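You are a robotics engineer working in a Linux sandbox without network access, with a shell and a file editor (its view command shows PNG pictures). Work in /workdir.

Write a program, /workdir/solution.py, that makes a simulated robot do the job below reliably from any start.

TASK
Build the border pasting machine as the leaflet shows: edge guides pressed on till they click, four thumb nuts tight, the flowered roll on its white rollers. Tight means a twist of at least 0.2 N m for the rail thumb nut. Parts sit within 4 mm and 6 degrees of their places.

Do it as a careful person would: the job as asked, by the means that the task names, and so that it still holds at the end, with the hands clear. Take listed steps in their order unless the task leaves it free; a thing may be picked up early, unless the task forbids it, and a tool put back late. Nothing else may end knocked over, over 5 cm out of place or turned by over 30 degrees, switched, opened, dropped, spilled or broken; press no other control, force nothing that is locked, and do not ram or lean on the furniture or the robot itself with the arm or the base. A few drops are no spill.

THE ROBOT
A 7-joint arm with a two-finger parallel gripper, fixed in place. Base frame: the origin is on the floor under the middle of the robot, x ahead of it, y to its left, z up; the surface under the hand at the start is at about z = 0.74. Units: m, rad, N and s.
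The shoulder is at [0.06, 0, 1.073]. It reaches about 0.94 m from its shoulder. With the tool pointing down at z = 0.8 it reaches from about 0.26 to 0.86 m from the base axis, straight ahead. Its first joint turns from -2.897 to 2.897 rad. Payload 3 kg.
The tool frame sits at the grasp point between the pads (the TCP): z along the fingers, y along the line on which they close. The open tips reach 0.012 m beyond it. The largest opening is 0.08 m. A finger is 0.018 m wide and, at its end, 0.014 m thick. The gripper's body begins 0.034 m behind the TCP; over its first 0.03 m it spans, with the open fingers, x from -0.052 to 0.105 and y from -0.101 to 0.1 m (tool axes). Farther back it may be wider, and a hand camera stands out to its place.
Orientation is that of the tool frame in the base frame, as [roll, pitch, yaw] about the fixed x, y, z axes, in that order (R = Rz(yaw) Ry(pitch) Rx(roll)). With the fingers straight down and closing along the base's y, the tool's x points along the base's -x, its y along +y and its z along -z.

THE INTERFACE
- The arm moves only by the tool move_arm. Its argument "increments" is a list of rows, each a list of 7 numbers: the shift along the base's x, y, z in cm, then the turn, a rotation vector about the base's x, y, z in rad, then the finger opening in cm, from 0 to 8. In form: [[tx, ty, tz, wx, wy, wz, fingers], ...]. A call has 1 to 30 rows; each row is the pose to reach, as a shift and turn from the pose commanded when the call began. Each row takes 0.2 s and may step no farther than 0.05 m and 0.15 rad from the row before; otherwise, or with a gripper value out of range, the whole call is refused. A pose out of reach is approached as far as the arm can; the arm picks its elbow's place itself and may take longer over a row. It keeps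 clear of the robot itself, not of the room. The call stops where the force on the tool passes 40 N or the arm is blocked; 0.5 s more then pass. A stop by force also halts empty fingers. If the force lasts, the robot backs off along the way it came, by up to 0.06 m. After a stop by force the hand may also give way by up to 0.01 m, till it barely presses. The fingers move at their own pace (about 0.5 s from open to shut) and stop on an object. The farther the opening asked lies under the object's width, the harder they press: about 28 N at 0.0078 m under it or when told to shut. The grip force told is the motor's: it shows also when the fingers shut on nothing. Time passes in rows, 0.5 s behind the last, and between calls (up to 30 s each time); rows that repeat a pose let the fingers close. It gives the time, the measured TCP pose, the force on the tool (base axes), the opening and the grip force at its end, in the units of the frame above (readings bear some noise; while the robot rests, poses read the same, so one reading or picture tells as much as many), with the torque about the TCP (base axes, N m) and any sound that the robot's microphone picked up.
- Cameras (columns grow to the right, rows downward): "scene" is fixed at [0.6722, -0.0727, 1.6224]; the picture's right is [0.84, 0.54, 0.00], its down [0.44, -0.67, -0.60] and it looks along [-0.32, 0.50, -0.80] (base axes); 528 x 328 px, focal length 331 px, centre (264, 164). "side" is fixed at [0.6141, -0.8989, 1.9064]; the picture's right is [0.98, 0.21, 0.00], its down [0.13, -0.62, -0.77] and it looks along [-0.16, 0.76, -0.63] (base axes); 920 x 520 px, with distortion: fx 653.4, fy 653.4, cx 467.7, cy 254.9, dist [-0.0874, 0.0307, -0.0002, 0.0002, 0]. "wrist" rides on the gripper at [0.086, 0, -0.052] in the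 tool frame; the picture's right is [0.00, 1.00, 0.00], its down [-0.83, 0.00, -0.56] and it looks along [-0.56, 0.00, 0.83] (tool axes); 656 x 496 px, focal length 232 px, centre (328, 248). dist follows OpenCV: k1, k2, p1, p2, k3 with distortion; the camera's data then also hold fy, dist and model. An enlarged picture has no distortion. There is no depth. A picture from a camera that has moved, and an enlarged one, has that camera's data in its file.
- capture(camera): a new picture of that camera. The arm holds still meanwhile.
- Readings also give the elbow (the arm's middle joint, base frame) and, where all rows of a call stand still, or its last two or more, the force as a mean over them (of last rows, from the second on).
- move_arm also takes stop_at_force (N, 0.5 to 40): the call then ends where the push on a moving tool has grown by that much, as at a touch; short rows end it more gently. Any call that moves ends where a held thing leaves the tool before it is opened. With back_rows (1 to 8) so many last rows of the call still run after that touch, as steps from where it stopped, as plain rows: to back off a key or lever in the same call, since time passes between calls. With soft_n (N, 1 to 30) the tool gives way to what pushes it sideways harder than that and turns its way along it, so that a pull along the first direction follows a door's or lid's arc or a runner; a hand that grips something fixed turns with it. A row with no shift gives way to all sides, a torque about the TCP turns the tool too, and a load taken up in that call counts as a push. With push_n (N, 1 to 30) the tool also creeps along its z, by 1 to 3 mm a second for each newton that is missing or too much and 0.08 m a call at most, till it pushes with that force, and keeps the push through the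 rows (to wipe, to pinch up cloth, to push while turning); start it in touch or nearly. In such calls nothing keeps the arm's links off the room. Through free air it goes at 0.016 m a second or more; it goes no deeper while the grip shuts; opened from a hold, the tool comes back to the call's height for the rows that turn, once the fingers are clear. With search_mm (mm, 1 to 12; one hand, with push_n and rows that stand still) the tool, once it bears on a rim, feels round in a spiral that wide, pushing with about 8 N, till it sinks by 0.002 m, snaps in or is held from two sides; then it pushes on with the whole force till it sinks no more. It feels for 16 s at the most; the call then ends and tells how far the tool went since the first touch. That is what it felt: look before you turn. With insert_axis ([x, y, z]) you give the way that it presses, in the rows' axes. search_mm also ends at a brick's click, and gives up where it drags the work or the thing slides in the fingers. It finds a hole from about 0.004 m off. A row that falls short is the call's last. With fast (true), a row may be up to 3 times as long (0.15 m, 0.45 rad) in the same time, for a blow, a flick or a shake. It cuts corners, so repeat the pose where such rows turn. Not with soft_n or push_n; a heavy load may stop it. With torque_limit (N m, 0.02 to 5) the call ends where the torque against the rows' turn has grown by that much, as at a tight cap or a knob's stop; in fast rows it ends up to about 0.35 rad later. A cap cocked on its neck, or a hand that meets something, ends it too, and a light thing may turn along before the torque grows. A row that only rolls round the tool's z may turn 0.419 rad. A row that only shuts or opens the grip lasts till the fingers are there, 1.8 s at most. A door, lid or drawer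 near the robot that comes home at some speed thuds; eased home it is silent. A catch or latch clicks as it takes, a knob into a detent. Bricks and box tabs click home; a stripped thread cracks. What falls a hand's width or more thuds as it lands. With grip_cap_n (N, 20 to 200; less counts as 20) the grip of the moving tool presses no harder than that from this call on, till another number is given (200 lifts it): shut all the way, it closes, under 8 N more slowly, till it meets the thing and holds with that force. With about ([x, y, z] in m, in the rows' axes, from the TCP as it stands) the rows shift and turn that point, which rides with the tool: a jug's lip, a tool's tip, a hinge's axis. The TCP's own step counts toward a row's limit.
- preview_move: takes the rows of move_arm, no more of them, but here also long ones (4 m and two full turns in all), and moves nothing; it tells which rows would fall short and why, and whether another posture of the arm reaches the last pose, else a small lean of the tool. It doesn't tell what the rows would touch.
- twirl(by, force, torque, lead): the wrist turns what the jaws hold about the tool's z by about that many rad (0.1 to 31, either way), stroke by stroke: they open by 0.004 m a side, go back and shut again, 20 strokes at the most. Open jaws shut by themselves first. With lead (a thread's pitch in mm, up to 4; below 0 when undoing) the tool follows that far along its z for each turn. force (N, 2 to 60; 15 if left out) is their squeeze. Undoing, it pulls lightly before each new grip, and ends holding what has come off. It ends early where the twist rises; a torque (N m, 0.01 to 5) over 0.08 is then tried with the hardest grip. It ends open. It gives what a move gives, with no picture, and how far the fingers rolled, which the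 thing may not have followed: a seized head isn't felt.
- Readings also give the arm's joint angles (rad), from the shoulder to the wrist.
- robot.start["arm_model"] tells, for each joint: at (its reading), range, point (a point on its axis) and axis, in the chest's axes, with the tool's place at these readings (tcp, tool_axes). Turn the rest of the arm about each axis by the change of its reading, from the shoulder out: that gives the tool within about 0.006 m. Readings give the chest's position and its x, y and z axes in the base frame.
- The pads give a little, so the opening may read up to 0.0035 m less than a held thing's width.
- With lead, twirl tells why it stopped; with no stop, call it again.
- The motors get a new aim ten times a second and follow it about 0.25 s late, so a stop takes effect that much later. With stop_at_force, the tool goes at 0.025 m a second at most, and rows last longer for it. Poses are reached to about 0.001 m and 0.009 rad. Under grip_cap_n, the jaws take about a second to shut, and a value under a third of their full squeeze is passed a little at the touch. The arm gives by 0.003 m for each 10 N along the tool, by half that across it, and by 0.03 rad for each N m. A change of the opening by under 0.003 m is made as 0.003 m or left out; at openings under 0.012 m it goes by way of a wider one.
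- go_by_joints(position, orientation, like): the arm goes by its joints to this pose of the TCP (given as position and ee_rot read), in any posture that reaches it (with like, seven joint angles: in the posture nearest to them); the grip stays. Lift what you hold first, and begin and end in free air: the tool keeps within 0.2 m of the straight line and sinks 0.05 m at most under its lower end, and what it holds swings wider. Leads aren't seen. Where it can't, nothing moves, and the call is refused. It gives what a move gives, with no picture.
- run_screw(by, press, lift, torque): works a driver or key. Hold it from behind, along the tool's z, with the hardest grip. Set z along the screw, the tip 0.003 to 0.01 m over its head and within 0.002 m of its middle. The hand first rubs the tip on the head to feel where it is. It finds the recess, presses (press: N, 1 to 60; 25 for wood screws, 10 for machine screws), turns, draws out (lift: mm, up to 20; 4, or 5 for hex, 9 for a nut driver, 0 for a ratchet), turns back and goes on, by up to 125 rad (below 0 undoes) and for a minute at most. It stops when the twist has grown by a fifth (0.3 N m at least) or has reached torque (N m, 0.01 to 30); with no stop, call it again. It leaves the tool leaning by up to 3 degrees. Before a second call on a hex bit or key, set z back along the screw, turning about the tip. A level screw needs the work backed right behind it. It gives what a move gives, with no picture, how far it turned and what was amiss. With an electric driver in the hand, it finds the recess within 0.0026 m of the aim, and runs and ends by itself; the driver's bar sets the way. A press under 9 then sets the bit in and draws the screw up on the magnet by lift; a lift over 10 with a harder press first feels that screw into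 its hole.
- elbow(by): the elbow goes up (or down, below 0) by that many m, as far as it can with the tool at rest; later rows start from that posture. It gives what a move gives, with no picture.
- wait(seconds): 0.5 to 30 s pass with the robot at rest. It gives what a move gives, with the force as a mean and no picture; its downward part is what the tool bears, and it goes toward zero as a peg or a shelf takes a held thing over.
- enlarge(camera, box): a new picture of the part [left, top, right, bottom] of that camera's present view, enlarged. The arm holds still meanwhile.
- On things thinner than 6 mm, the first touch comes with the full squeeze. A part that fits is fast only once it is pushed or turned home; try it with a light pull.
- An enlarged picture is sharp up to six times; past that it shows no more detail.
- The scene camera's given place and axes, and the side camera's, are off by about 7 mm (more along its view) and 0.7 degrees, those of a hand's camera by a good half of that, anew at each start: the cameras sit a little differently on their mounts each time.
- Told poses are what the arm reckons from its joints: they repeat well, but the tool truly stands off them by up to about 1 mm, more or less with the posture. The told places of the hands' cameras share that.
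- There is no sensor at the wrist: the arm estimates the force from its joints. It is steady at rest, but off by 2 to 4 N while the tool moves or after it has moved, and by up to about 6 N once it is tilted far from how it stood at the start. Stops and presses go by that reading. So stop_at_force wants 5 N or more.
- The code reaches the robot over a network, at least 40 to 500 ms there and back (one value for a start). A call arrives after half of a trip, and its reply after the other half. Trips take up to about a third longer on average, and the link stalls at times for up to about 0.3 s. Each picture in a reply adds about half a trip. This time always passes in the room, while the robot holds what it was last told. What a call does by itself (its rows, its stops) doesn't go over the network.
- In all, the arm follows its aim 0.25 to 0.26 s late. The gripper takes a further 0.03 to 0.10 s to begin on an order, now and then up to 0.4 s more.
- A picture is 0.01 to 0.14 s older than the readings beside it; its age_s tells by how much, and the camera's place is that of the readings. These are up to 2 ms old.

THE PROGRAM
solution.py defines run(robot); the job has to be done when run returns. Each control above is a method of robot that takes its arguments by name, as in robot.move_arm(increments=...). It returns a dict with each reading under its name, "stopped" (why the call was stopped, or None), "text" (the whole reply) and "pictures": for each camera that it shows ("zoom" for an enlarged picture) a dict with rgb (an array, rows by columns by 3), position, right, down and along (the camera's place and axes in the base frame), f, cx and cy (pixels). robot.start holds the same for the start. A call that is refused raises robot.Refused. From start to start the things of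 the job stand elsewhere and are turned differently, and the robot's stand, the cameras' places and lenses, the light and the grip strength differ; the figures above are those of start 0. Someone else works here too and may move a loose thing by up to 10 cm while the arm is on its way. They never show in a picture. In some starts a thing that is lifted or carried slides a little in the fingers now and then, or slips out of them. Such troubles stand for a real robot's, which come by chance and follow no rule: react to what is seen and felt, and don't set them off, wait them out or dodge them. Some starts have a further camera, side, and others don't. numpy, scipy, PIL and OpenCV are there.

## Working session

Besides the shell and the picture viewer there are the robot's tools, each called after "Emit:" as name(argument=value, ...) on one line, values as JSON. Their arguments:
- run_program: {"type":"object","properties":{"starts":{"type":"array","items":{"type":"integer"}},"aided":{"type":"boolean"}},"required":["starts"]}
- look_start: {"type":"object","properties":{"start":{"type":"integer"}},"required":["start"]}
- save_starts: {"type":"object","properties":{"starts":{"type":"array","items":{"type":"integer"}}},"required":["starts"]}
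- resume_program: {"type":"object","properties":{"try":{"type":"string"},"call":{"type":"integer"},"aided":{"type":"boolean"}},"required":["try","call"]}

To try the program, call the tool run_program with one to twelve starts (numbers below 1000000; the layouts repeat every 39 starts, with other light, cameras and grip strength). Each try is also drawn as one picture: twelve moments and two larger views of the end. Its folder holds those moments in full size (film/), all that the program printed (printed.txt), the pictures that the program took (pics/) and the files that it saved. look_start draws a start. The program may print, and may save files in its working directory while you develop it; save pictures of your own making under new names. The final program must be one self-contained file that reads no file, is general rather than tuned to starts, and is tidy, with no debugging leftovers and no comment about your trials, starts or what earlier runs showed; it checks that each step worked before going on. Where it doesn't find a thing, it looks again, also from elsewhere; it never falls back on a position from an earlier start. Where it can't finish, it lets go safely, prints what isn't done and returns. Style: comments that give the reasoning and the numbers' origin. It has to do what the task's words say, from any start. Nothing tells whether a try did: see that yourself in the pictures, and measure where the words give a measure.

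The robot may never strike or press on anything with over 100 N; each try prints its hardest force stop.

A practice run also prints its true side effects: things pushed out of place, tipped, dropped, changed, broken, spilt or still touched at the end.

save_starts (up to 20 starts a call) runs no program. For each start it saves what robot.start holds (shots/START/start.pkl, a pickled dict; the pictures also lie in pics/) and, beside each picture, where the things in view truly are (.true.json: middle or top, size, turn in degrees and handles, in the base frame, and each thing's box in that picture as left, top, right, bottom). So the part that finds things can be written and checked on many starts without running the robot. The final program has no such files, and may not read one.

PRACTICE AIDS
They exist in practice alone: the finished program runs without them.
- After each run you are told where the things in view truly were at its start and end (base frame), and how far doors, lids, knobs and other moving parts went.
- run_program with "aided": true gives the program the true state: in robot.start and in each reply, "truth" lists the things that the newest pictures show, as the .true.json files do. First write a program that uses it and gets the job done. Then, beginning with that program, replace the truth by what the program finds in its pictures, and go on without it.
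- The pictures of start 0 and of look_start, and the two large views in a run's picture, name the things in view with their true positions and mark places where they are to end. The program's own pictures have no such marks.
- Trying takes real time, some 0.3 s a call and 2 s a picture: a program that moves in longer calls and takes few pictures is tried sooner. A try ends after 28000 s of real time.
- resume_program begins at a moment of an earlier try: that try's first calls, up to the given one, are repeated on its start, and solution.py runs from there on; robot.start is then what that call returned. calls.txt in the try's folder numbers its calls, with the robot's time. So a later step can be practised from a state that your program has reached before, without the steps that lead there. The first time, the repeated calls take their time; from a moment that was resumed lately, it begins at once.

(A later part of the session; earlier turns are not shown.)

```bash
cd /workdir && cat src/00_head.py src/10_shapes.py src/15_kit.py src/18_colour.py
```

```text
"""Builds the border pasting machine in the order of its leaflet.

Lengths are in mm and angles in rad; they are converted where the robot is called.
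A pose is a 4 x 4 matrix from a thing's own axes to the base frame.
"""
import functools
import itertools

import cv2
import numpy as np
from scipy import ndimage
from scipy.optimize import least_squares
from scipy.spatial import ConvexHull
from scipy.spatial.transform import Rotation

X, Y, Z = np.eye(3)
DEG = np.pi / 180
BENCH = 740.0  # the bench's height, as given


class Trouble(Exception):
    """A step didn't work out."""


# ---------------------------------------------------------------- poses

def unit(v):
    v = np.asarray(v, float)
    return v / np.maximum(np.linalg.norm(v, axis=-1, keepdims=True), 1e-12)


def spin(rotvec):
    return Rotation.from_rotvec(np.asarray(rotvec, float)).as_matrix()


def pose(rot=None, at=(0, 0, 0)):
    out = np.eye(4)
    out[:3, 3] = at
    if rot is not None:
        out[:3, :3] = rot
    return out


def flat(x, y, z, yaw):
    return pose(spin(Z * yaw), (x, y, z))


def inv(t):
    return pose(t[:3, :3].T, -t[:3, :3].T @ t[:3, 3])


def apply(t, points):
    return np.asarray(points, float) @ t[:3, :3].T + t[:3, 3]


def shifted(t, by):
    return pose(t[:3, :3], t[:3, 3] + by)


def nudged(t, step):
    """The pose after a shift step[:3] and a turn step[3:] about its own origin, in base axes."""
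    return pose(spin(step[3:]) @ t[:3, :3], t[:3, 3] + step[:3])


def difference(a, b):
    """The step that takes pose b to pose a."""
    return np.r_[a[:3, 3] - b[:3, 3], Rotation.from_matrix(a[:3, :3] @ b[:3, :3].T).as_rotvec()]


def heading(v):
    return np.arctan2(v[1], v[0])


def toward(yaw):
    return np.array([np.cos(yaw), np.sin(yaw), 0.0])


def wrap(angle):
    return (angle + np.pi) % (2 * np.pi) - np.pi


def angle_between(a, b):
    return np.arccos(np.clip(unit(a) @ unit(b), -1, 1))


def swing(a, b):
    """The shortest turn that takes direction a to direction b."""
    axis = np.cross(a, b)
    if np.linalg.norm(axis) < 1e-9:
        axis = np.cross(a, X if abs(a[0]) < 0.9 else Y)
    return spin(unit(axis) * angle_between(a, b))


# ---------------------------------------------------------------- shapes

class Shape:
    """A rigid thing: the edges that pictures show of it, and convex solids that hide and block."""

    def __init__(self, spacing=2.0):
        self.spacing = spacing
        self.edges = np.zeros((0, 4, 3))  # point, tangent and the normals of the two faces
        self.rods = []                    # cylinders, whose outline depends on the eye's place
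        self.solids = []                  # corners and face planes
        self.bounds = None

    def solid(self, corners):
        corners = np.asarray(corners, float)
        planes = ConvexHull(corners).equations
        _, first = np.unique(planes.round(3) + 0.0, axis=0, return_index=True)
        self.solids.append((corners, planes[first]))
        return self

    def block(self, xs, ys, zs):
        return self.solid(list(itertools.product(xs, ys, zs)))

    def stations(self, a, b):
        count = max(1, round(np.linalg.norm(b - a) / self.spacing))
        return a + np.outer((np.arange(count) + 0.5) / count, b - a)

    def add_edges(self, points, tangent, face_a, face_b):
        rows = np.stack(np.broadcast_arrays(points, tangent, face_a, face_b), axis=1)
        self.edges = np.concatenate([self.edges, rows])

    def line(self, a, b, face_a, face_b):
        a, b = np.asarray(a, float), np.asarray(b, float)
        self.add_edges(self.stations(a, b), unit(b - a), face_a, face_b)

    def prism(self, outline, ends, axes=(X, Y, Z), closed=True):
        """Edges of an anticlockwise outline in the first two axes, drawn out along the third."""
        u, v, w = axes
        ring = np.array([p * u + q * v for p, q in outline])
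        count = len(ring)
        steps = np.roll(ring, -1, axis=0) - ring
        normals = unit(np.cross(steps, np.cross(u, v)))
        for i in range(count if closed else count - 1):
            for end, side in zip(ends, (-w, w)):
                self.line(ring[i] + end * w, ring[i] + steps[i] + end * w, normals[i], side)
            if (closed or i) and normals[i] @ normals[i - 1] < 0.8:  # gentler bends show no edge
                self.line(ring[i] + ends[0] * w, ring[i] + ends[1] * w, normals[i - 1], normals[i])
        return self

    def box(self, xs, ys, zs):
        self.prism([(xs[0], ys[0]), (xs[1], ys[0]), (xs[1], ys[1]), (xs[0], ys[1])], zs)
        return self.block(xs, ys, zs)

    @staticmethod
    def spokes(axis, count):
        turns = np.arange(count) * 2 * np.pi / count
        first = np.cross(axis, Y)
        return np.outer(np.cos(turns), first) + np.outer(np.sin(turns), np.cross(axis, first))

    def circle(self, centre, axis, radius, face_a, face_b):
        """A round edge; its faces' normals are given as (outward, along the axis)."""
        out = self.spokes(axis, max(16, round(2 * np.pi * radius / self.spacing)))
        self.add_edges(centre + radius * out, np.cross(axis, out),
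                       face_a[0] * out + face_a[1] * axis, face_b[0] * out + face_b[1] * axis)
        return self

    def mouth(self, centre, facing, radius):
        return self.circle(np.asarray(centre, float), facing, radius, (0, 1), (0, 1))

    def turned(self, profile, axis=Z, at=(0, 0, 0)):
        """A convex body of revolution from its (radius, station) profile."""
        profile, at = np.asarray(profile, float), np.asarray(at, float)
        steps = np.diff(profile, axis=0)
        faces = [(0, -1), *unit(np.c_[steps[:, 1], -steps[:, 0]]), (0, 1)]
        for i, (radius, station) in enumerate(profile):
            self.circle(at + station * axis, axis, radius, faces[i], faces[i + 1])
            if i and radius == profile[i - 1, 0]:
                middles = self.stations(at + profile[i - 1, 1] * axis, at + station * axis)
                self.rods.append((middles, axis, radius))
        widest = profile[profile[:, 0] == profile[:, 0].max()]
        ends = [(widest[0, 0], (widest[0, 1] + profile[0, 1]) / 2),
                (widest[0, 0], (widest[-1, 1] + profile[-1, 1]) / 2)]
        return self.solid(np.vstack([at + s * axis + r * self.spokes(axis, 16) for r, s in ends]))

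    def outline(self, eye):
        """Points, tangents and outward directions (zero within the outline) of the edges that
        face an eye, all in the shape's own axes."""
        points, tangents, face_a, face_b = self.edges.transpose(1, 0, 2)
        front_a = ((eye - points) * face_a).sum(1) > 0
        front_b = ((eye - points) * face_b).sum(1) > 0
        outward = (face_a + face_b) * (front_a != front_b)[:, None]
        found = [np.stack([points, tangents, outward], axis=1)[front_a | front_b]]
        for middles, axis, radius in self.rods:
            across = eye - middles[0]
            across = across - axis * (across @ axis)
            if np.linalg.norm(across) > 1.2 * radius:
                for sign in (-1, 1):
                    out = spin(sign * axis * np.arccos(radius / np.linalg.norm(across))) @ unit(across)
                    found.append(np.stack(np.broadcast_arrays(middles + radius * out, axis, out), 1))
        return np.concatenate(found).transpose(1, 0, 2)

    def hides(self, eye, points, grow):
        """Which points lie behind the solids, grown by so much, as seen from the eye."""
        hidden = np.zeros(len(points), bool)
        rays = points - eye
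        for _, planes in self.solids:
            room = grow - planes[:, :3] @ eye - planes[:, 3]
            rate = rays @ planes[:, :3].T
            cut = room / np.where(np.abs(rate) < 1e-9, 1e-9, rate)
            enter = np.where(rate < 0, cut, 0).max(1)
            hidden |= enter < np.where(rate < 0, 1, cut).min(1).clip(max=1)
        return hidden

    def distance(self, points, most):
        """How far points lie outside the solids (too little near corners), up to `most`."""
        found = np.full(len(points), float(most))
        if self.bounds is None:
            self.bounds = np.array([[corners.min(0), corners.max(0)] for corners, _ in self.solids])
        low, high = self.bounds[:, 0] - most, self.bounds[:, 1] + most
        near = np.flatnonzero(np.all((points > low.min(0)) & (points < high.max(0)), axis=1))
        if len(near):
            points = points[near]
            for i in np.flatnonzero(np.all((low < points.max(0)) & (high > points.min(0)), axis=1)):
                planes = self.solids[i][1]
                found[near] = np.minimum(found[near], (planes[:, :3] @ points.T + planes[:, 3:]).max(0))
        return found

    def skin(self, spacing):
        """Points on the solids' faces, about so far apart, and their corners."""
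        points = []
        for corners, _ in self.solids:
            for a, b, c in corners[ConvexHull(corners).simplices]:
                count = int(2 * max(np.linalg.norm([b - a, c - a, c - b], axis=1)) / spacing) + 2
                u, v = np.array(np.triu_indices(count)) / (count - 1)
                points.append(a + np.outer(v - u, b - a) + np.outer(u, c - a))
        points = np.vstack([corners for corners, _ in self.solids] + points)
        return points[np.unique((points / spacing).round(), axis=0, return_index=True)[1]]


def rounded(half_x, half_y, radius):
    """Anticlockwise outline of a rectangle with round corners."""
    return [((half_x - radius) * sx + radius * np.cos(a), (half_y - radius) * sy + radius * np.sin(a))
            for k, (sx, sy) in enumerate([(1, 1), (-1, 1), (-1, -1), (1, -1)])
            for a in (k + np.linspace(0, 1, 5)) * np.pi / 2]


# ---------------------------------------------------------------- the kit
# All sizes were measured on the parts, in close pictures from several sides.

WALL_IN, WALL_OUT, WALL_TOP, HALF_LENGTH, FLOOR = 65.0, 75.0, 75.0, 128.0, 10.0
SLOTS = [(-88.0, 9.0, 46.0), (-46.0, 9.0, 46.0), (23.5, 9.0, 59.0),  # middle, width, bottom
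         (50.0, 9.0, 39.0), (76.0, 5.0, 45.0)]
BAR_X, BAR_TOP, PEG_Y, PEG_TOP = -16.0, 48.0, 53.0, 58.0
STUD_X, STUD_Y, STUD_TOP = 116.0, 70.0, 99.0
RIBS, RIB_TOP, CHAMFER = [(-5.0, -1.0), (105.0, 110.0)], 18.0, 2.0
BOARD_TOP = 8.0


def frame_shape():
    """Origin on the bench under its middle, x toward the trough's end."""
    shape = Shape(3.0)
    comb = [(HALF_LENGTH, FLOOR), (HALF_LENGTH, WALL_TOP)]
    for x, width, bottom in reversed(SLOTS):
        near, far = x + width / 2, x - width / 2
        comb += [(near + CHAMFER, WALL_TOP), (near, WALL_TOP - CHAMFER), (near, bottom),
                 (far, bottom), (far, WALL_TOP - CHAMFER), (far - CHAMFER, WALL_TOP)]
    comb += [(-HALF_LENGTH, WALL_TOP), (-HALF_LENGTH, FLOOR)]
    teeth = [-HALF_LENGTH, *[x + s * w / 2 for x, w, _ in SLOTS for s in (-1, 1)], HALF_LENGTH]
    for side in (-1, 1):
        ys = sorted([side * WALL_IN, side * WALL_OUT])
        shape.prism(comb, ys, (X, Z, Y), closed=False)
        for a, b in zip(teeth[::2], teeth[1::2]):
            shape.solid([(x, y, z) for y in ys for x, z in [
                (a, FLOOR), (b, FLOOR), (a, WALL_TOP - CHAMFER), (b, WALL_TOP - CHAMFER),
                (a + CHAMFER, WALL_TOP), (b - CHAMFER, WALL_TOP)]])
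        for x, width, bottom in SLOTS:
            shape.block((x - width / 2 - 1, x + width / 2 + 1), ys, (FLOOR, bottom))
        shape.turned([(3, BAR_TOP), (3, PEG_TOP - 0.7), (2.3, PEG_TOP)], Z, (BAR_X, side * PEG_Y, 0))
        for end in (-1, 1):
            shape.turned([(3, WALL_TOP), (3, STUD_TOP - 1.2), (2, STUD_TOP)], Z,
                         (end * STUD_X, side * STUD_Y, 0))
    inside = (-WALL_IN, WALL_IN)
    shape.block((-HALF_LENGTH, HALF_LENGTH), (-80, 80), (0, FLOOR))
    shape.block((BAR_X - 10, BAR_X + 10), inside, (BAR_TOP - 8, BAR_TOP))
    for side in (-1, 1):
        for x, z in ((BAR_X + 10 * side, BAR_TOP), (HALF_LENGTH * side, FLOOR)):
            shape.line((x, -WALL_IN, z), (x, WALL_IN, z), Z, X * side)
    for xs in RIBS:
        shape.block(xs, inside, (FLOOR, RIB_TOP))
    return shape


def barrel(radius, half, chamfer=1.0):
    return [(radius - chamfer, -half), (radius, chamfer - half),
            (radius, half - chamfer), (radius - chamfer, half)]


def roller_shape(radius, half, collar=None):
    shape = Shape(1.5).turned(barrel(radius, half), X).turned(barrel(4, 76, 0.7), X)
    return shape.turned(barrel(6, collar), X) if collar else shape


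def roll_shape():
    shape = Shape().turned([(25, -45), (25, 45)], X)
    return shape.mouth(45 * X, X, 8.9).mouth(-45 * X, -X, 8.9)


def wiper_shape():
    shape = Shape(1.5).box((-76.3, 76.3), (-1.9, 1.9), (-13, 13))
    return shape.box((76.3, 79.3), (-5, 5), (-13, 13)).box((-79.3, -76.3), (-5, 5), (-13, 13))


def rail_shape():
    shape = Shape(1.0).box((-HALF_LENGTH, HALF_LENGTH), (-8, 8), (-4, 4))
    for x, up in itertools.product((-STUD_X, STUD_X), (-1, 1)):
        shape.mouth((x, 0, 4 * up), Z * up, 4.0)
    return shape


def trough_shape():
    """x along its long side, z toward its open top."""
    shape = Shape().prism(rounded(62.8, 50.8, 7.4), (-12, 12))  # its bevels show it a little small
    inner = rounded(60.1, 48.1, 4.7)
    for a, b in zip(inner, inner[1:] + inner[:1]):
        shape.line((*a, 12), (*b, 12), Z, Z)
    shape.block((-60, 60), (-48, 48), (-12.5, -9.5))
    for side in (-1, 1):
        shape.block((-57, 57), (48 * side, 51 * side), (-12.5, 12.5))
        shape.block((60 * side, 63 * side), (-45, 45), (-12.5, 12.5))
    return shape


def guide_shape():
    """z from the end with the hole to the shut, chamfered end; a groove runs round it."""
    shape = Shape(0.6).turned([(7.5, -14), (7.5, -3)])
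    return shape.turned([(5.5, -3), (7.5, -1), (7.5, 12), (5.5, 14)]).mouth(-14 * Z, -Z, 3.4)


def nut_shape():
    """z from the hub, which goes down, to the top of the fluted head."""
    shape = Shape(0.6).turned([(7.7, -7), (7.7, -3)]).turned([(12.75, -3), (12.75, 7)])
    return shape.mouth(7 * Z, Z, 3.3).mouth(-7 * Z, -Z, 3.3)


def sheet(corners):
    """A flat thing of which pictures show the outline only; corners anticlockwise from its face."""
    shape, corners = Shape(4.0), np.array(corners, float)
    face = unit(np.cross(corners[1] - corners[0], corners[2] - corners[1]))
    for a, b in zip(corners, np.roll(corners, -1, axis=0)):
        shape.line(a, b, face, 0.01 * unit(np.cross(b - a, face)) - face)
    return shape


def board_shape(rests):
    """A parts board with its rests: (x, y, half width, half length, top)."""
    shape = sheet([(130 * x, 140 * y, BOARD_TOP) for x, y in [(1, 1), (-1, 1), (-1, -1), (1, -1)]])
    for x, y, half_x, half_y, top in [(0, 0, 130, 140, BOARD_TOP), *rests]:
        shape.block((x - half_x, x + half_x), (y - half_y, y + half_y), (0, top))
    return shape


def leaflet_shape():
    """It leans back along y, on a prop."""
    face = [(-210, -96.5, 0), (210, -96.5, 0), (210, 96.5, 265), (-210, 96.5, 265)]
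    return sheet(face).solid([*face, (-210, 96.5, 0), (210, 96.5, 0)])


FRAME, LEAFLET = frame_shape(), leaflet_shape()
CRADLES = [(-99, 40), (-40.5, 28), (7, 26), (53.5, 26), (101.5, 22)]  # x and top; y is -56 +- 70
ROLLER_BOARD = board_shape([(x, y, 11.5, 5.5, top) for x, top in CRADLES for y in (-126, 14)]
                           + [(-60, 89, 22, 40, 16), (31, 65, 3, 3, 18), (89, 65, 3, 3, 18)])
RAIL_BOARD = board_shape([(x, -45, 5, 38, 16) for x in (-78, 78)])
BENCH_SLAB = Shape().block((-2000, 2000), (-2000, 2000), (0, BENCH))


# ---------------------------------------------------------------- colours

BENCH_RGB = np.array([112.0, 128.0, 122.0])  # the bench's paint; pictures are balanced to it


def ramp(value, none, full):
    return np.clip((value - none) / (full - none), 0, 1)


def colour_likeness(rgb, colour):
    """How much each pixel looks like a colour (0..1). Ratios to green don't depend on the light;
    each ramp runs from a value of the surroundings to one of the thing itself."""
    r, g, b = (rgb[..., i] + 4 for i in range(3))  # the 4 keeps dark grain out of the ratios
    red, blue = r / g, b / g
    warm = ramp(red, 1.0, 1.08) * ramp(red, 1.75, 1.5)
    if colour == 'green':
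        return ramp(red, 0.8, 0.68) * ramp(blue, 0.97, 0.9)
    if colour == 'red':
        return ramp(red, 1.7, 2.2) * ramp(blue, 1.2, 1.0)
    if colour == 'purple':
        return ramp(red, 1.2, 1.6) * ramp(blue, 1.0, 1.2)
    if colour == 'blue':
        return ramp(blue, 1.15, 1.4) * ramp(red, 0.95, 0.78)
    if colour == 'yellow':
        return warm * ramp(blue, 0.56, 0.4)
    if colour == 'brass':
        return warm * ramp(blue, 0.62, 0.45)
    if colour == 'tan':
        return warm * ramp(blue, 0.85, 0.78)
    if colour == 'black':
        return ramp(g, 85, 60) * ramp(blue, 0.75, 0.9) * ramp(red, 0.65, 0.8) * ramp(red, 1.2, 1.05)
    return ramp(g, 90, 130) * ramp(red, 0.89, 0.95) * ramp(red, 1.15, 1.08) * ramp(blue, 0.74, 0.82)
```

```bash
cd /workdir && cat src/20_vision.py src/25_search.py src/28_kinds.py
```

```text
# ---------------------------------------------------------------- pictures

class View:
    """A picture with its camera's pose (x right, y down, z along the view)."""

    def __init__(self, picture, mount=np.eye(4), balance=(1, 1, 1)):
        axes = np.column_stack([picture['right'], picture['down'], picture['along']])
        self.told = pose(Rotation.from_matrix(axes).as_matrix(), np.asarray(picture['position']) * 1000)
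        self.camera = self.told @ mount
        self.f, self.centre = picture['f'], np.array([picture['cx'], picture['cy']])
        self.rgb = cv2.GaussianBlur(picture['rgb'].astype(np.float32), (0, 0), 0.8)
        self.size = np.array(self.rgb.shape[1::-1])
        self.screens = []  # (shape, pose) of the hand, which hides what lies behind it
        self.tint(balance)

    def tint(self, gain):
        """Balance the colours, and undo the camera's own exposure where it shows enough bench."""
        self.rgb *= np.float32(gain)
        rgb = self.rgb[::4, ::4] + 1
        bench = np.all(np.abs(rgb / rgb[..., 1:2] - BENCH_RGB / BENCH_RGB[1]) < 0.05, axis=2)
        if bench.mean() > 0.1:
            self.rgb *= np.float32(np.clip(BENCH_RGB[1] / np.median(rgb[bench][:, 1]), 0.75, 1.4))
        self.maps = {}

    @property
    def eye(self):
        return self.camera[:3, 3]

    def depth(self, points):
        return (points - self.eye) @ self.camera[:3, 2]

    def project(self, points):
        local = apply(inv(self.camera), points)
        return self.centre + self.f * local[..., :2] / np.maximum(local[..., 2:], 1.0)

    def shows(self, points, border=0):
        pixels = self.project(points)
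        return np.all((pixels > border) & (pixels < self.size - border), axis=-1)

    def ray(self, pixels):
        pixels = (np.asarray(pixels, float) - self.centre) / self.f
        return unit(np.concatenate([pixels, np.ones_like(pixels[..., :1])], -1) @ self.camera[:3, :3].T)

    def at_height(self, pixels, z):
        rays = self.ray(pixels)
        return self.eye + rays * (z - self.eye[2]) / np.minimum(rays[..., 2:], -1e-3)

    @staticmethod
    def sample(image, pixels, outside=0):
        grid = (pixels - 0.5).astype(np.float32)  # a pixel's middle lies at its index plus a half
        return cv2.remap(image, grid[..., 0], grid[..., 1], cv2.INTER_LINEAR,
                         borderValue=(outside,) * 3)

    def likeness(self, colour):
        if colour not in self.maps:
            self.maps[colour] = colour_likeness(self.rgb, colour)
        return self.maps[colour]

    def uncovered(self, others=()):
        """For each pixel, whether it shows the bench's level past the hand and these things."""
        if others or 'uncovered' not in self.maps:
            pixels = np.dstack(np.meshgrid(*(np.arange(2, side, 4) for side in self.size)))
            points = self.at_height(pixels, BENCH + 14).reshape(-1, 3)
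            hidden = self.ray(pixels)[..., 2].ravel() > -0.3  # too shallow to tell a place
            for shape, where in [*self.screens, *others]:
                hidden |= shape.hides(apply(inv(where), self.eye), apply(inv(where), points), 1.5)
            self.maps['uncovered'] = cv2.resize(np.float32(~hidden).reshape(pixels.shape[:2]), tuple(self.size))
        return self.maps['uncovered']


class Edges:
    """The edges of a posed shape in one view, with the picture's contrast across each of them."""

    STEPS = np.arange(-14, 15)

    def __init__(self, view, shape, colour, where, reach, others):
        eye = apply(inv(where), view.eye)
        points, tangents, outward = shape.outline(eye)
        world = apply(where, points)
        tangents, outward = tangents @ where[:3, :3].T, outward @ where[:3, :3].T
        pixels = view.project(world)
        along = (view.project(world + 0.1 * tangents) - pixels) * 10
        # One sample in every five pixels: closer ones tell nothing new.
        walked = np.cumsum(np.minimum(np.linalg.norm(along, axis=1) * shape.spacing / 5, 1))
        keep = np.flatnonzero((np.diff(walked // 1, prepend=-1) > 0) & view.shows(world, 4))
        keep = keep[~shape.hides(eye, points[keep], -0.2)]
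        for other, its_pose in [*view.screens, *others]:
            back = inv(its_pose)
            keep = keep[~other.hides(apply(back, view.eye), apply(back, world[keep]), 0.3)]
        self.count = len(keep)
        if not self.count:
            return
        self.world, pixels, along = world[keep], pixels[keep], unit(along[keep])
        across = along[:, ::-1] * (1, -1)
        # Pixels moved across the edge for each mm that the point moves along the base axes.
        pull = np.stack([((view.project(self.world + 0.1 * axis) - pixels) * across).sum(1) * 10
                         for axis in (X, Y, Z)], axis=1)
        side = (pull * outward[keep]).sum(1)
        flip = np.where(side < 0, -1, 1)[:, None]
        across, self.pull = across * flip, pull * flip
        self.rim = np.abs(side) > 1e-6
        self.scale = np.linalg.norm(self.pull, axis=1)
        self.pixels, self.across = pixels, across
        self.stride = np.maximum(self.scale * reach / 12, 0.5)
        offsets = self.stride[:, None] * self.STEPS
        track = pixels[:, None] + offsets[..., None] * across[:, None]
        track = np.clip(track, 2.5, view.size - 2.5)
        profile = sum(view.sample(view.rgb, track + k * along[:, None]) for k in (-1.5, 0, 1.5)) / 3
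        self.contrast = np.linalg.norm(np.gradient(profile, axis=1), axis=2)
        self.contrast /= np.minimum(self.stride, 1.5)[:, None]
        self.strength = self.contrast ** 2 / (1 + self.contrast / 12)  # keen edges mustn't outshout
        # An outline has the thing's colour on its inner side, and seldom on its outer side.
        gap = (np.maximum(self.stride, 3)[:, None] * across)[:, None]
        self.inner, outer = (view.sample(view.likeness(colour), track + k * gap) for k in (-1, 1))
        self.strength *= np.where(self.rim[:, None], (0.1 + self.inner) * (1.3 - outer), 0.6)

    def match(self, moved, spread):
        """Offsets (px) and weights of the edges near where the samples now lie."""
        offsets = self.stride[:, None] * self.STEPS
        width = np.maximum(spread * self.scale, 1.2)
        near = np.exp(-0.5 * ((offsets - moved[:, None]) / width[:, None]) ** 2)
        peak = self.strength >= ndimage.maximum_filter1d(self.strength, 3, axis=1)
        best = np.clip((self.strength * peak * near).argmax(1), 1, len(self.STEPS) - 2)
        rows = np.arange(self.count)
        left, top, right = (self.contrast[rows, best + k] for k in (-1, 0, 1))
        vertex = np.clip(0.5 * (right - left) / np.maximum(2 * top - left - right, 1e-3), -1, 1)
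        found = (self.strength * peak * near)[rows, best]
        return offsets[rows, best] + vertex * self.stride, found / (found + 4), width


def fit(shape, colour, where, views, reach=4.0, shift=30.0, turn=1.0, others=(), prior=None,
        axes=np.eye(3)):
    """The pose at which the shape's edges lie on the pictures' edges, and how well they do (0..1).

    The search narrows from `reach` mm. `shift` and `turn` tell how far, along and about the
    `axes`, the pose is believed to lie from `prior` (from `where` if there is none)."""
    prior = where if prior is None else prior
    both = np.kron(np.eye(2), axes)
    belief = both / np.r_[np.ones(3) * shift, np.ones(3) * turn] ** 2 @ both.T
    for span in [reach * k for k in (1, 0.7, 0.45, 0.25) if reach * k > 1] + [1.0, 0.6]:
        seen = [e for e in (Edges(v, shape, colour, where, span, others) for v in views) if e.count]
        if not seen:
            return where, 0.0
        slopes = [np.c_[e.pull, np.cross(e.world - where[:3, 3], e.pull)] for e in seen]
        step, stray = np.zeros(6), difference(where, prior)
        for spread in span * np.array([0.7, 0.5, 0.35, 0.25]):
            normal, push = belief.copy(), -belief @ stray
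            for edges, slope in zip(seen, slopes):
                offset, weight, width = edges.match(slope @ step, spread)
                weight = weight / (width ** 2 + (offset - slope @ step) ** 2)
                normal += slope.T @ (slope * weight[:, None])
                push += slope.T @ (offset * weight)
            step = np.linalg.solve(normal, push)
        where = nudged(where, step)
    hits = []
    for edges, slope in zip(seen, slopes):
        offset, weight, width = edges.match(slope @ step, 0.35)
        hits.append(weight * (np.abs(offset - slope @ step) < width))
    return where, float(np.concatenate(hits).mean())


# ---------------------------------------------------------------- searching by colour

def patch(xs, ys, z, spacing=4.0):
    """Points that fill a level rectangle."""
    axes = [np.linspace(a, b, int((b - a) / spacing) + 1) for a, b in (xs, ys)]
    return np.array([(x, y, z) for x, y in itertools.product(*axes)])


def border(half_x, half_y, z):
    return np.vstack([patch((-half_x, half_x), (y, y), z) for y in (-half_y, half_y)]
                     + [patch((x, x), (-half_y, half_y), z) for x in (-half_x, half_x)])


class Pattern:
    """Points (x, y, height over the bench) at which a thing shows its colour, and points round it
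    at which it doesn't. It looks the same again after a turn by `period`."""

    def __init__(self, colour, inside, outside, period=np.pi, cell=2.0):
        self.colour, self.period, self.cell = colour, period, cell
        self.points = np.vstack([inside, outside])
        self.weights = np.r_[np.full(len(inside), 1 / len(inside)), np.full(len(outside), -1 / len(outside))]

    def search(self, views, middle, half, least):
        """(score, pose on the bench) of the places within a square that match, the best first."""
        reach = np.linalg.norm(self.points[:, :2], axis=1).max()
        rim = int(reach / self.cell) + 2
        axis = np.arange(-(half // self.cell + rim), half // self.cell + rim + 1) * self.cell
        grid = np.stack(np.meshgrid(middle[0] + axis, middle[1] + axis), axis=-1)
        layers = {z: mosaic(views, self.colour, grid, BENCH + z) for z in np.unique(self.points[:, 2])}
        best, best_yaw = np.full(grid.shape[:2], -1.0), np.zeros(grid.shape[:2])
        turns = int(self.period / min(0.4, 2.5 * self.cell / reach)) + 1
        for yaw in np.arange(turns) * self.period / turns:
            cells = (self.points @ spin(Z * yaw).T / self.cell).round().astype(int) + rim
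            score = 0
            for z, layer in layers.items():
                kernel, level = np.zeros((2 * rim + 1,) * 2, np.float32), self.points[:, 2] == z
                np.add.at(kernel, (cells[level, 1], cells[level, 0]), self.weights[level])
                score = score + cv2.filter2D(layer, -1, kernel)
            best_yaw[score > best] = yaw
            best = np.maximum(best, score)
        inner = np.s_[rim:-rim, rim:-rim]
        best, best_yaw, grid = best[inner], best_yaw[inner], grid[inner]
        peaks = np.argwhere((best > least) & (best == ndimage.maximum_filter(best, 9)))
        found = [(best[i, j], flat(*grid[i, j], BENCH, best_yaw[i, j])) for i, j in peaks]
        return sorted(found, key=lambda sighting: -sighting[0])


def mosaic(views, colour, grid, z):
    """A colour's likeness on a level grid: the mean of the views that show each point, in which
    near and steep ones count most."""
    points = np.dstack([grid, np.full(grid.shape[:2], z)])
    total, weights = 0, 1e-4
    for view in views:
        pixels = view.project(points)
        weight = view.sample(view.uncovered(), pixels) * (400 / np.linalg.norm(points - view.eye, axis=2)) ** 3
        total, weights = total + weight * view.sample(view.likeness(colour), pixels), weights + weight
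    return (total / weights).astype(np.float32)


FRAME_PATTERN = Pattern(
    'green', np.vstack([patch((-120, 120), (-70, 70), 10, 20), *(patch((-122, 122), (y, y), 68) for y in (-70, 70))]),
    np.vstack([border(145, 97, 0), border(145, 97, 68)]), cell=5.0)
BOARD_PATTERN = Pattern('tan', np.vstack([border(122, 132, 8), border(100, 110, 8)]), border(140, 150, 8), cell=4.0)
LEAFLET_PATTERN = Pattern(
    'white', np.vstack([patch((-200, 200), (y, y), z) for y, z in [(-88, 12), (-38, 80), (13, 150)]]),
    np.vstack([patch((-200, 200), (-112, -112), 0),
               *([(x, y, z)] * 15 for x in (-225, 225) for y, z in [(-88, 12), (-38, 80), (13, 150)])]),
    period=2 * np.pi, cell=6.0)


# ---------------------------------------------------------------- kinds of parts

TIP = 12.0                          # the fingers' reach beyond the TCP
DOWN = np.diag([1.0, -1.0, -1.0])   # the tool pointing down, its camera toward +x
HALF_TURN = flat(0, 0, 0, np.pi)
ON_SIDE = spin(Y * np.pi / 2)       # lays a part's z along x


class Grip:
    """The tool's pose in a part's axes, the width between the pads, and how second-rate it is."""

    def __init__(self, tool, width, cost):
        self.tool, self.width, self.cost = tool, width, cost


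def pinches(places, width, depths, leans=(0, 8, -8, 16, -16, 25, -25)):
    """Grips from above that close along y; the first place and depth are the best. A depth is how
    far the tips reach past the place, a lean (degrees) lowers the camera's side."""
    grips = []
    for (i, place), (j, depth), lean in itertools.product(enumerate(places), enumerate(depths), leans):
        rot = spin(Y * lean * DEG) @ DOWN
        grips.append(Grip(pose(rot, place + (depth - TIP) * rot[:, 2]), width, 0.7 * i + j + abs(lean) / 8))
    return grips


class Kind:
    """`axis` is the one about which the part is round, if any. `sights` pairs the patterns by
    which it is found with its poses over the pattern's place."""

    def __init__(self, name, count, shape, colour, axis, sights, grips):
        self.name, self.count, self.shape, self.colour, self.axis = name, count, shape, colour, axis
        self.sights, self.grips = sights, sorted(grips, key=lambda grip: grip.cost)
        self.skin = shape.skin(4.0)
        self.half = np.abs(self.skin).max(0)


def oblong(colour, inner, outer, z):
    return Pattern(colour, patch((-inner[0], inner[0]), (-inner[1], inner[1]), z, 3), border(*outer, z))


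def rings(radii, z):
    return np.vstack([radius * Shape.spokes(Z, 24) + z * Z for radius in radii])


def bands(z):
    """The tops of the two purple bands round the roll, whose axis lies at this height."""
    def arcs(*xs):
        return [(x, y, z + up) for x in xs for y, up in [(0, 24.5), (-5, 24.5), (5, 24.5), (-15, 20), (15, 20)]]
    return Pattern('purple', np.array(arcs(-39, -38, 38, 39)), np.array(arcs(-49, -30, 30, 49)))


def along(*stations):
    return [station * X for station in stations]


def level(z, rot=None):
    return pose(rot, z * Z)


PASTE = Kind('paste roller', 1, roller_shape(21.9, 56, 63), 'red', X,
             [(oblong('red', (52, 17), (68, 31), 36), [level(36), level(26)])],
             pinches(along(0, 15, -15), 43.8, (12, 9, 6)))
PRESS = Kind('press roller', 1, roller_shape(10, 63), 'black', X,
             [(oblong('black', (59, 6), (70, 17), 22), [level(24), level(14)])],
             pinches(along(0, 15, -15), 20, (8, 6, 4.5)))
IDLER = Kind('white roller', 2, roller_shape(8, 63), 'white', X,
             [(oblong('white', (59, 4), (82, 15), 21), [level(22), level(12)])],
             pinches(along(0, 15, -15), 16, (8, 6, 4.5)))
ROLL = Kind('flowered roll', 1, roll_shape(), 'white', X,
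            [(bands(33), [level(33)]), (bands(25), [level(25)])],
            pinches(along(0, 10, -10), 50, (12, 9, 6)))
WIPER = Kind('wiper', 1, wiper_shape(), 'yellow', None,
             [(oblong('yellow', (74, 1), (92, 14), 25), [level(24), level(15)]),
              (oblong('yellow', (74, 10), (88, 20), 11), [level(9, spin(X * np.pi / 2))])],
             pinches([13 * Z + x * X for x in (0, 15, -15)], 3.8, (12, 9, 6.5)))
RAIL = Kind('rail', 2, rail_shape(), 'white', None,
            [(oblong('white', (124, 4), (136, 14), 23), [level(20), level(10)])],
            pinches(along(28, 36, 45), 16, (3, 2), (0, 8, -8, 16)))
TROUGH = Kind('trough', 1, trough_shape(), 'white', None,
              [(oblong('white', (56, 44), (75, 63), 24), [level(20), level(14)])],
              pinches([(x, y, 12.5) for x in (10, 22, 0, 34) for y in (49.5, -49.5)], 3, (13, 10)))
GUIDE = Kind('edge guide', 2, guide_shape(), 'blue', Z,
             [(oblong('blue', (10, 4), (21, 15), 13), [level(13, ON_SIDE)])],
             pinches([14 * Z], 15, (16, 13), (0,)))
NUT = Kind('thumb nut', 4, nut_shape(), 'brass', Z,
           [(Pattern('brass', rings((6, 8, 10), 16), rings((19, 22), 16), period=0), [level(13)])],
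           pinches([2 * Z], 25.5, (7, 5), (0,)))
KINDS = [TROUGH, RAIL, IDLER, PASTE, PRESS, ROLL, WIPER, GUIDE, NUT]  # look-alikes: the larger first
```

```bash
cd /workdir && cat src/30_arm.py src/35_camera.py src/40_bench.py
```

```text
# ---------------------------------------------------------------- the hand and the arm
# The hand's outline was measured in pictures of it; it agrees with the sizes that are given.


def fingers_shape(opening):
    shape = Shape()
    levels = [(9, 14.5, TIP), (9, 14.5, -6), (10.5, 25.5, -24), (10.5, 25.5, -34)]  # x, thickness, z
    for side, part in itertools.product((-1, 1), (levels[:2], levels[1:])):
        shape.solid([(x * k, side * (opening / 2 + y), z)
                     for x, thickness, z in part for k in (-1, 1) for y in (0, thickness)])
    return shape


def slab(outline, half):
    return [(x, y, -behind) for x, behind in outline for y in (-half, half)]


PALM = Shape().solid(slab([(-17, 34), (17, 34), (28, 95), (28, 110), (-28, 110), (-28, 95)], 101))
FITTINGS = (Shape().solid(slab([(96, 50), (110, 70), (90, 83), (76, 63)], 12))   # camera
            .solid(slab([(28, 90), (80, 68), (84, 78), (32, 100)], 8))           # its stalk
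            .block((-52, -20), (-18, 18), (-82, -45))                            # plug
            .turned([(48, -260), (48, -110)]))                                   # wrist
BODY_SKIN = np.vstack([PALM.skin(7.0), FITTINGS.skin(7.0)])
FINGER_SKIN = fingers_shape(20.0).skin(3.0)


@functools.cache
def hand_skin(opening):
    """Points on the hand, and the room that each must keep: the fingertips are placed to about a
    millimetre, while the body, which is known less well, swings with each error of angle."""
    fingers = FINGER_SKIN + np.outer(np.sign(FINGER_SKIN[:, 1]) * (opening - 20) / 2, Y)
    return (np.vstack([fingers, BODY_SKIN]),
            np.r_[np.where(fingers[:, 2] > -10, 1.0, 1.5), np.full(len(BODY_SKIN), 4.0)])


def tilt_and_yaw(tool):
    """The tool's lean from straight down (a rotation vector) and its camera side's heading."""
    lean = swing(-Z, tool[:3, 2])
    return Rotation.from_matrix(lean).as_rotvec(), heading(lean.T @ tool[:3, 0])


def leaning(tilt, yaw, at):
    return pose(spin(tilt) @ spin(Z * yaw) @ DOWN, at)


class Arm:
    """The robot's last readings, its reach and its moves."""

    def __init__(self, robot):
        self.robot = robot
        self.note(robot.start)
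        self.opening = 80.0
        model = robot.start['arm_model']
        chest = pose(np.array(robot.start['chest axes']).T, np.array(robot.start['chest position']) * 1000)
        self.points = apply(chest, np.array(model['point']) * 1000)
        self.axes = unit(np.array(model['axis']) @ chest[:3, :3].T)
        self.zero, self.zero_tool = self.joints, self.tool
        self.limits = np.array(model['range']).T + [[0.1], [-0.1]]
        self.limits[0, 3] = 0.62  # short of the stretched elbow, where the arm can't be steered
        self.crosses = np.cross(np.eye(3), self.axes[:, None])

    def note(self, reply):
        self.tool = pose(Rotation.from_euler('xyz', reply['ee_rot']).as_matrix(),
                         np.array(reply['position']) * 1000)
        self.width = reply['gripper_width'] * 1000
        self.force = np.array(reply['contact_force'])
        self.joints = np.array(reply['joint angles'])
        self.stopped, self.text = reply['stopped'], reply['text']
        return reply

    def azimuth(self, point):
        return heading(point - self.points[0])

    def chain(self, joints):
        """The joints' points and axes, and the tool's pose."""
        turns = (joints - self.zero)[:, None, None]
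        turns = np.eye(3) + np.sin(turns) * self.crosses + (1 - np.cos(turns)) * self.crosses @ self.crosses
        moved, points, axes = np.eye(4), [], []
        for point, axis, turn in zip(self.points, self.axes, turns):
            points.append(apply(moved, point))
            axes.append(moved[:3, :3] @ axis)
            moved = moved @ pose(turn, point - turn @ point)
        return np.array(points), np.array(axes), moved @ self.zero_tool

    def posture(self, tool):
        """Joint angles for a pose with the elbow straight up, or None where it is out of reach."""
        azimuth = self.azimuth(tool[:3, 3] - 200 * tool[:3, 2])
        joints = np.array([azimuth, 0.4, 0, 1.7, 0, 1.0, wrap(azimuth - tilt_and_yaw(tool)[1] + np.pi)])
        scale, used = np.r_[1, 1, 1, 300, 300, 300], [0, 1, 3, 4, 5, 6]
        for _ in range(20):
            points, axes, reached = self.chain(joints)
            miss = difference(tool, reached) * scale
            if np.linalg.norm(miss) < 0.5:
                low, high = self.limits
                joints[6] = wrap(joints[6] - (low[6] + high[6]) / 2) + (low[6] + high[6]) / 2
                return joints if np.all((joints > low) & (joints < high)) else None
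            slope = (np.c_[np.cross(axes, reached[:3, 3] - points), axes] * scale)[used]
            step = np.linalg.solve(slope @ slope.T + 100 * np.eye(6), slope @ miss)
            joints[used] += step / max(1, np.abs(step).max() / 0.5)
        return None

    def forearm(self, joints):
        """Middles of balls of 85 mm radius that hold the forearm and the wrist."""
        points = self.chain(joints)[0]
        return points[3] + np.outer(np.linspace(0.2, 1, 5), points[4] - points[3])

    def sweep(self, start, end, stride=30.0):
        """Poses from one to another, turning the way round that the last joint allows."""
        (tilt_a, yaw_a), (tilt_b, yaw_b) = tilt_and_yaw(start), tilt_and_yaw(end)
        joints = self.posture(end)
        turn = wrap(self.azimuth(end[:3, 3]) - self.azimuth(start[:3, 3])) - (joints[6] - self.joints[6])
        turn += wrap(yaw_b - yaw_a - turn)
        shift = end[:3, 3] - start[:3, 3]
        count = int(max(np.linalg.norm(shift) / stride, np.linalg.norm([*(tilt_b - tilt_a), turn]) / 0.1)) + 1
        return [leaning(tilt_a + k * (tilt_b - tilt_a), yaw_a + k * turn, start[:3, 3] + k * shift)
                for k in np.linspace(0, 1, count + 1)]

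    def follow(self, way, stride=30.0, **options):
        """Go through poses, `stride` mm a row at most. Tells whether the arm got through.

        Rows count from the pose last commanded; reckoning them from the measured one takes the
        arm's standing error out with each call."""
        rows = []
        for a, b in zip([self.tool, *way], way):
            step = difference(b, a)
            count = int(max(np.linalg.norm(step[:3]) / stride, np.linalg.norm(step[3:]) / 0.11)) + 1
            rows += [nudged(a, step * (k + 1) / count) for k in range(count)]
        while rows:
            steps = [difference(row, self.tool) for row in rows[:30]]
            steps = list(itertools.takewhile(lambda s: np.linalg.norm(s[3:]) < 2.3, steps))
            self.send(steps, **options)
            if self.stopped or np.linalg.norm(difference(rows[len(steps) - 1], self.tool)[:3]) > 8:
                return False
            rows = rows[len(steps):]
        return True

    def send(self, steps, **options):
        rows = [[float(v) for v in (*step[:3] / 10, *step[3:], self.opening / 10)] for step in steps]
        return self.note(self.robot.move_arm(increments=rows, **options))

    def settle(self, tool):
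        """Take up the last tenths of a millimetre and of a degree."""
        for _ in range(3):
            miss = difference(tool, self.tool)
            if np.linalg.norm(miss[:3]) < 0.25 and np.linalg.norm(miss[3:]) < 0.0015:
                break
            self.follow([tool, tool])

    def set_opening(self, opening):
        self.opening = float(np.clip(opening, 0, 80))
        self.send([np.zeros(6)] * 3)


# ---------------------------------------------------------------- the hand's camera

def pads_shape():
    """The edges of the black pads that the camera sees with the fingers wide open."""
    shape = Shape(0.5)
    for k in (-1, 1):
        shape.line((9.1, 49.55 * k, -4.5), (9.1, 49.55 * k, 8.5), X, 0.01 * k * Y - X)
        shape.line((8.3, 43 * k, 10.15), (8.3, 48.5 * k, 10.15), X, 0.01 * Z - X)
        shape.line((9.1, 43 * k, -5.65), (9.1, 48 * k, -5.65), X, -Z)
        shape.line((-9, 43 * k, -5.5), (-9, 48 * k, -5.5), -Z, Z - 0.01 * X)
    return shape


class Camera:
    """Takes the pictures, and learns how the camera truly sits on the hand and how it tints."""

    def __init__(self, arm):
        self.arm = arm
        self.lens = View(arm.robot.start['pictures']['wrist'])
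        self.seat = inv(arm.tool) @ self.lens.told
        self.mount, self.balance = np.eye(4), np.ones(3)

    def picture(self, points):
        """A picture from where the hand is, enlarged as far as it still holds these points."""
        lens = self.lens
        lens.camera = self.arm.tool @ self.seat @ self.mount
        pixels = np.clip(lens.project(points), 0, lens.size)
        size = lens.size * np.clip((np.ptp(pixels, axis=0) / lens.size).max(), 1 / 6, 1)
        corner = np.clip((pixels.min(0) + pixels.max(0) - size) / 2, 0, lens.size - size)
        reply = self.arm.robot.enlarge(camera='wrist', box=[int(v) for v in (*corner, *(corner + size))])
        view = View(reply['pictures']['zoom'], self.mount, self.balance)
        view.screens = [(fingers_shape(self.arm.width), self.arm.tool), (PALM, self.arm.tool)]
        return view

    def viewpoint(self, target, distance, side, slant):
        """The tool's pose that sees a target from a heading, `slant` off the vertical. The target
        lies 22 degrees off the tool's z, in the middle of what the fingers leave free."""
        rot = spin(Z * side) @ spin(Y * (slant - 22 * DEG)) @ DOWN
        eye = target + distance * (np.sin(slant) * toward(side) + np.cos(slant) * Z)
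        return pose(rot, eye - rot @ self.seat[:3, 3])

    def learn_tint(self, views, points):
        """Balance the colours on points of which most lie on the bare bench."""
        rgb = np.vstack([view.sample(view.rgb, view.project(points[view.shows(points)])[None])[0]
                         for view in views if view.shows(points).any()]) + 1
        ratios = rgb / rgb[:, 1:2] / (BENCH_RGB / BENCH_RGB[1])
        gain = 1 / np.median(ratios[np.all(np.abs(ratios - 1) < 0.2, axis=1)], axis=0)
        self.balance = self.balance * gain
        for view in views:
            view.tint(gain)

    def learn_mount(self, views, frame, pads_view, tool):
        """Find the mount with which the pads lie on the tool and views of the frame from all
        sides agree; gives the frame's pose. The pads fix the camera's place, the frame its turn."""
        def samples(shape, colour, where, view, **beliefs):
            seen, quality = fit(shape, colour, where, [view], 10, **beliefs)
            seen, quality = fit(shape, colour, seen, [view], 3, **beliefs)
            edges = Edges(view, shape, colour, seen, 1, ())
            return [(view, apply(inv(seen), edges.world), edges)] if quality > 0.4 else []

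        def offsets(found, where, mount):
            for view, points, edges in found:
                view.camera = view.told @ mount
                off = ((view.project(apply(where, points)) - edges.pixels) * edges.across).sum(1)
                yield off / np.median(edges.scale) / np.sqrt(len(off))

        def misses(guess):
            mount, where = nudged(np.eye(4), guess[:6]), nudged(frame, guess[6:])
            # Each in its expected error: the mount's given one, the arm's own in a view of the
            # frame, that of the pads' edges, and that of a frame standing flat on the bench.
            return np.r_[guess[:6] / np.repeat([4, 0.008], 3), np.hstack([*offsets(sides, where, mount)]) / 0.2,
                         np.hstack([[], *offsets(pads, tool, mount)]) / 0.01,
                         where[2, 3] - BENCH, where[:2, 2] / 0.002]

        pads_view.screens = []
        pads = samples(pads_shape(), 'black', tool, pads_view, shift=6, turn=1e-3)
        sides = [found for view in views for found in samples(FRAME, 'green', frame, view)]
        if len(sides) < 2:
            raise Trouble('the frame could not be measured')
        guess = least_squares(misses, np.zeros(12), x_scale=np.tile(np.repeat([1, 0.002], 3), 2)).x
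        self.mount = nudged(np.eye(4), guess[:6])
        self.debug = len(pads), len(sides), np.linalg.norm(misses(guess))
        return nudged(frame, guess[6:])


# ---------------------------------------------------------------- the bench and ways over it

UPRIGHT = {'shift': (30, 30, 0.5), 'turn': (0.002, 0.002, 1)}  # beliefs for what stands flat
TALLEST = 270.0  # the leaflet's height


def corners_round(middle, half, yaw=0.0):
    return middle + np.array(list(itertools.product(*((-h, h) for h in half)))) @ spin(Z * yaw).T


class Part:
    def __init__(self, kind, where):
        self.kind, self.pose = kind, where
        self.grip = None  # its pose in the tool's axes, while it is held


class Bench:
    """What stands where, and how the hand gets about between it."""

    def __init__(self, robot):
        self.arm = Arm(robot)
        self.camera = Camera(self.arm)
        self.frame = None
        self.fixtures = [(BENCH_SLAB, flat(0, 0, TALLEST, 0))]  # till it is known what stands there
        self.parts = []

    def things(self, but=None):
        found = self.fixtures + [(part.kind.shape, part.pose) for part in self.parts if part is not but]
        return found if self.frame is None else [*found, (FRAME, self.frame)]

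    def gaps(self, points, but=None, most=20.0):
        return np.min([shape.distance(apply(inv(where), points), most)
                       for shape, where in self.things(but)], axis=0)

    def room(self, tool, opening, but=None, most=20.0):
        """How much more room the hand has at a pose than it must keep."""
        points, margins = hand_skin(round(opening))
        return (self.gaps(apply(tool, points), but, most + margins.max()) - margins).min()

    def reachable(self, tool):
        joints = self.arm.posture(tool)
        return joints is not None and self.gaps(self.arm.forearm(joints), most=90).min() > 85

    def travel(self, goal, load=None):
        """Go up, across and down, no higher than it takes to pass everything by 12 mm."""
        arm, start = self.arm, self.arm.tool
        held = None if load is None else apply(load.grip, load.kind.skin)

        def clear(tool):
            return (self.room(tool, arm.opening, load, 12) >= 12
                    and (load is None or self.gaps(apply(tool, held), load, 12).min() >= 12))

        for height in min(start[2, 3], goal[2, 3]) + np.array([0, 20, 40, 65, 95, 130, 180, 240, 310]):
            ends = [shifted(end, Z * max(0, height - end[2, 3])) for end in (start, goal)]
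            if arm.posture(ends[1]) is None:
                continue
            way = arm.sweep(*ends, stride=25)
            if all(clear(tool) for tool in way):
                # A repeated pose keeps the arm, which lags, from cutting a corner.
                if not arm.follow([way[0], *way, way[-1], goal, goal], stride=40 if load is None else 26):
                    raise Trouble(f'the arm was held up on its way ({arm.stopped})')
                return
        raise Trouble('no clear way was found')

    def view(self, target, distances, half, turns=(0,), slants=(15, 25, 35, 45), but=None):
        """A picture of the box round a target, from the first viewpoint that is free and from which
        nothing `but` one part hides it. Turns and slants are in degrees; the turns count from the
        side that faces the robot."""
        facing = self.arm.azimuth(target) + np.pi
        for distance, turn, slant in itertools.product(distances, turns, slants):
            tool = self.camera.viewpoint(target, distance, facing + turn * DEG, slant * DEG)
            sight = np.linspace(target, apply(tool, self.camera.seat[:3, 3]), 40)[4:]
            if (self.room(tool, self.arm.opening) >= 15 and self.reachable(tool)
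                    and (but is None or self.gaps(sight, but).min() > 3)):
                self.travel(tool)
                return self.camera.picture(corners_round(target, half, facing))
        return None

    def close_views(self, part):
        """Pictures of a part from two sides."""
        reach = np.linalg.norm(part.kind.half) + 8
        distances, half = np.array([130, 180, 260]) + reach, (reach, reach, 0)
        sides = sorted([(-40, -75, -110, -10), (40, 75, 110, 150, 10)],
                       key=lambda turns: abs(turns[0] * DEG + self.arm.joints[6]))
        views = [self.view(part.pose[:3, 3], distances, half, turns, (35, 22, 45, 8), part) for turns in sides]
        return [view for view in views if view]

    def overview(self, x, y):
        return self.view(np.array([x, y, BENCH]), [430], (230, 290, 0))

    def find_frame(self):
        """Its place to a centimetre or two. The scene camera tells where to look first."""
        shoulder, ahead = self.arm.points[0], self.arm.azimuth(self.arm.tool[:3, 3])
        scene = View(self.arm.robot.start['pictures']['scene'])
        places = [where[:3, 3] for _, where in FRAME_PATTERN.search([scene], shoulder, 850, 0.4)[:2]]
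        for place in places + [shoulder + 550 * toward(ahead + turn * DEG) for turn in (0, 40, -40, 80, -80)]:
            view = self.overview(*place[:2])
            for _, where in FRAME_PATTERN.search([view], place, 250, 0.5) if view else ():
                return where, view
        raise Trouble('the frame was not found')

    def survey_views(self):
        """Overlapping pictures of the bench to both sides of the frame."""
        where, view = self.find_frame()
        about = flat(*where[:3, 3], self.arm.azimuth(where[:3, 3]))
        places = [(-110, y, 0) for y in (130, 380)] + [(130, y, 0) for y in (380, 130, -130, -380)]
        places += [(-110, y, 0) for y in (-380, -130)]
        views = [view, *filter(None, (self.overview(x, y) for x, y, _ in apply(about, places)))]
        self.camera.learn_tint(views, apply(where, np.vstack([border(150, 105, 0), border(180, 135, 0)])))
        return where, views

    def stand_frame_and_leaflet(self, guess, views):
        where = FRAME_PATTERN.search(views, guess[:3, 3], 60, -1)[0][1]
        nearest = sorted(views, key=lambda view: np.linalg.norm(view.eye - where[:3, 3]))[:3]
        fits = [fit(FRAME, 'green', fit(FRAME, 'green', where @ flat(0, 0, 0, turn), nearest, 14, **UPRIGHT)[0],
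                    nearest, 6, **UPRIGHT) for turn in (0, np.pi)]
        self.frame = max(fits, key=lambda found: found[1])[0]
        self.fixtures = [(BENCH_SLAB, np.eye(4))]
        for _, where in LEAFLET_PATTERN.search(views, self.frame[:3, 3], 600, 0.35)[:1]:
            self.fixtures.append((LEAFLET, fit(LEAFLET, 'white', where, views, 20, **UPRIGHT)[0]))
        return fits

    def calibrate(self, views):
        middle = apply(self.frame, (0, 0, 45))
        close = [self.view(middle, [250], (150, 150, 40), [turn], (slant, 30, 45))
                 for turn, slant in [(-90, 42), (0, 5), (90, 42), (180, 15)]]
        close = [view for view in close if view]
        self.frame, count = self.camera.learn_mount(close + views[:1], self.frame)
        for view in views + close:
            view.camera = view.told @ self.camera.mount
        return close
```

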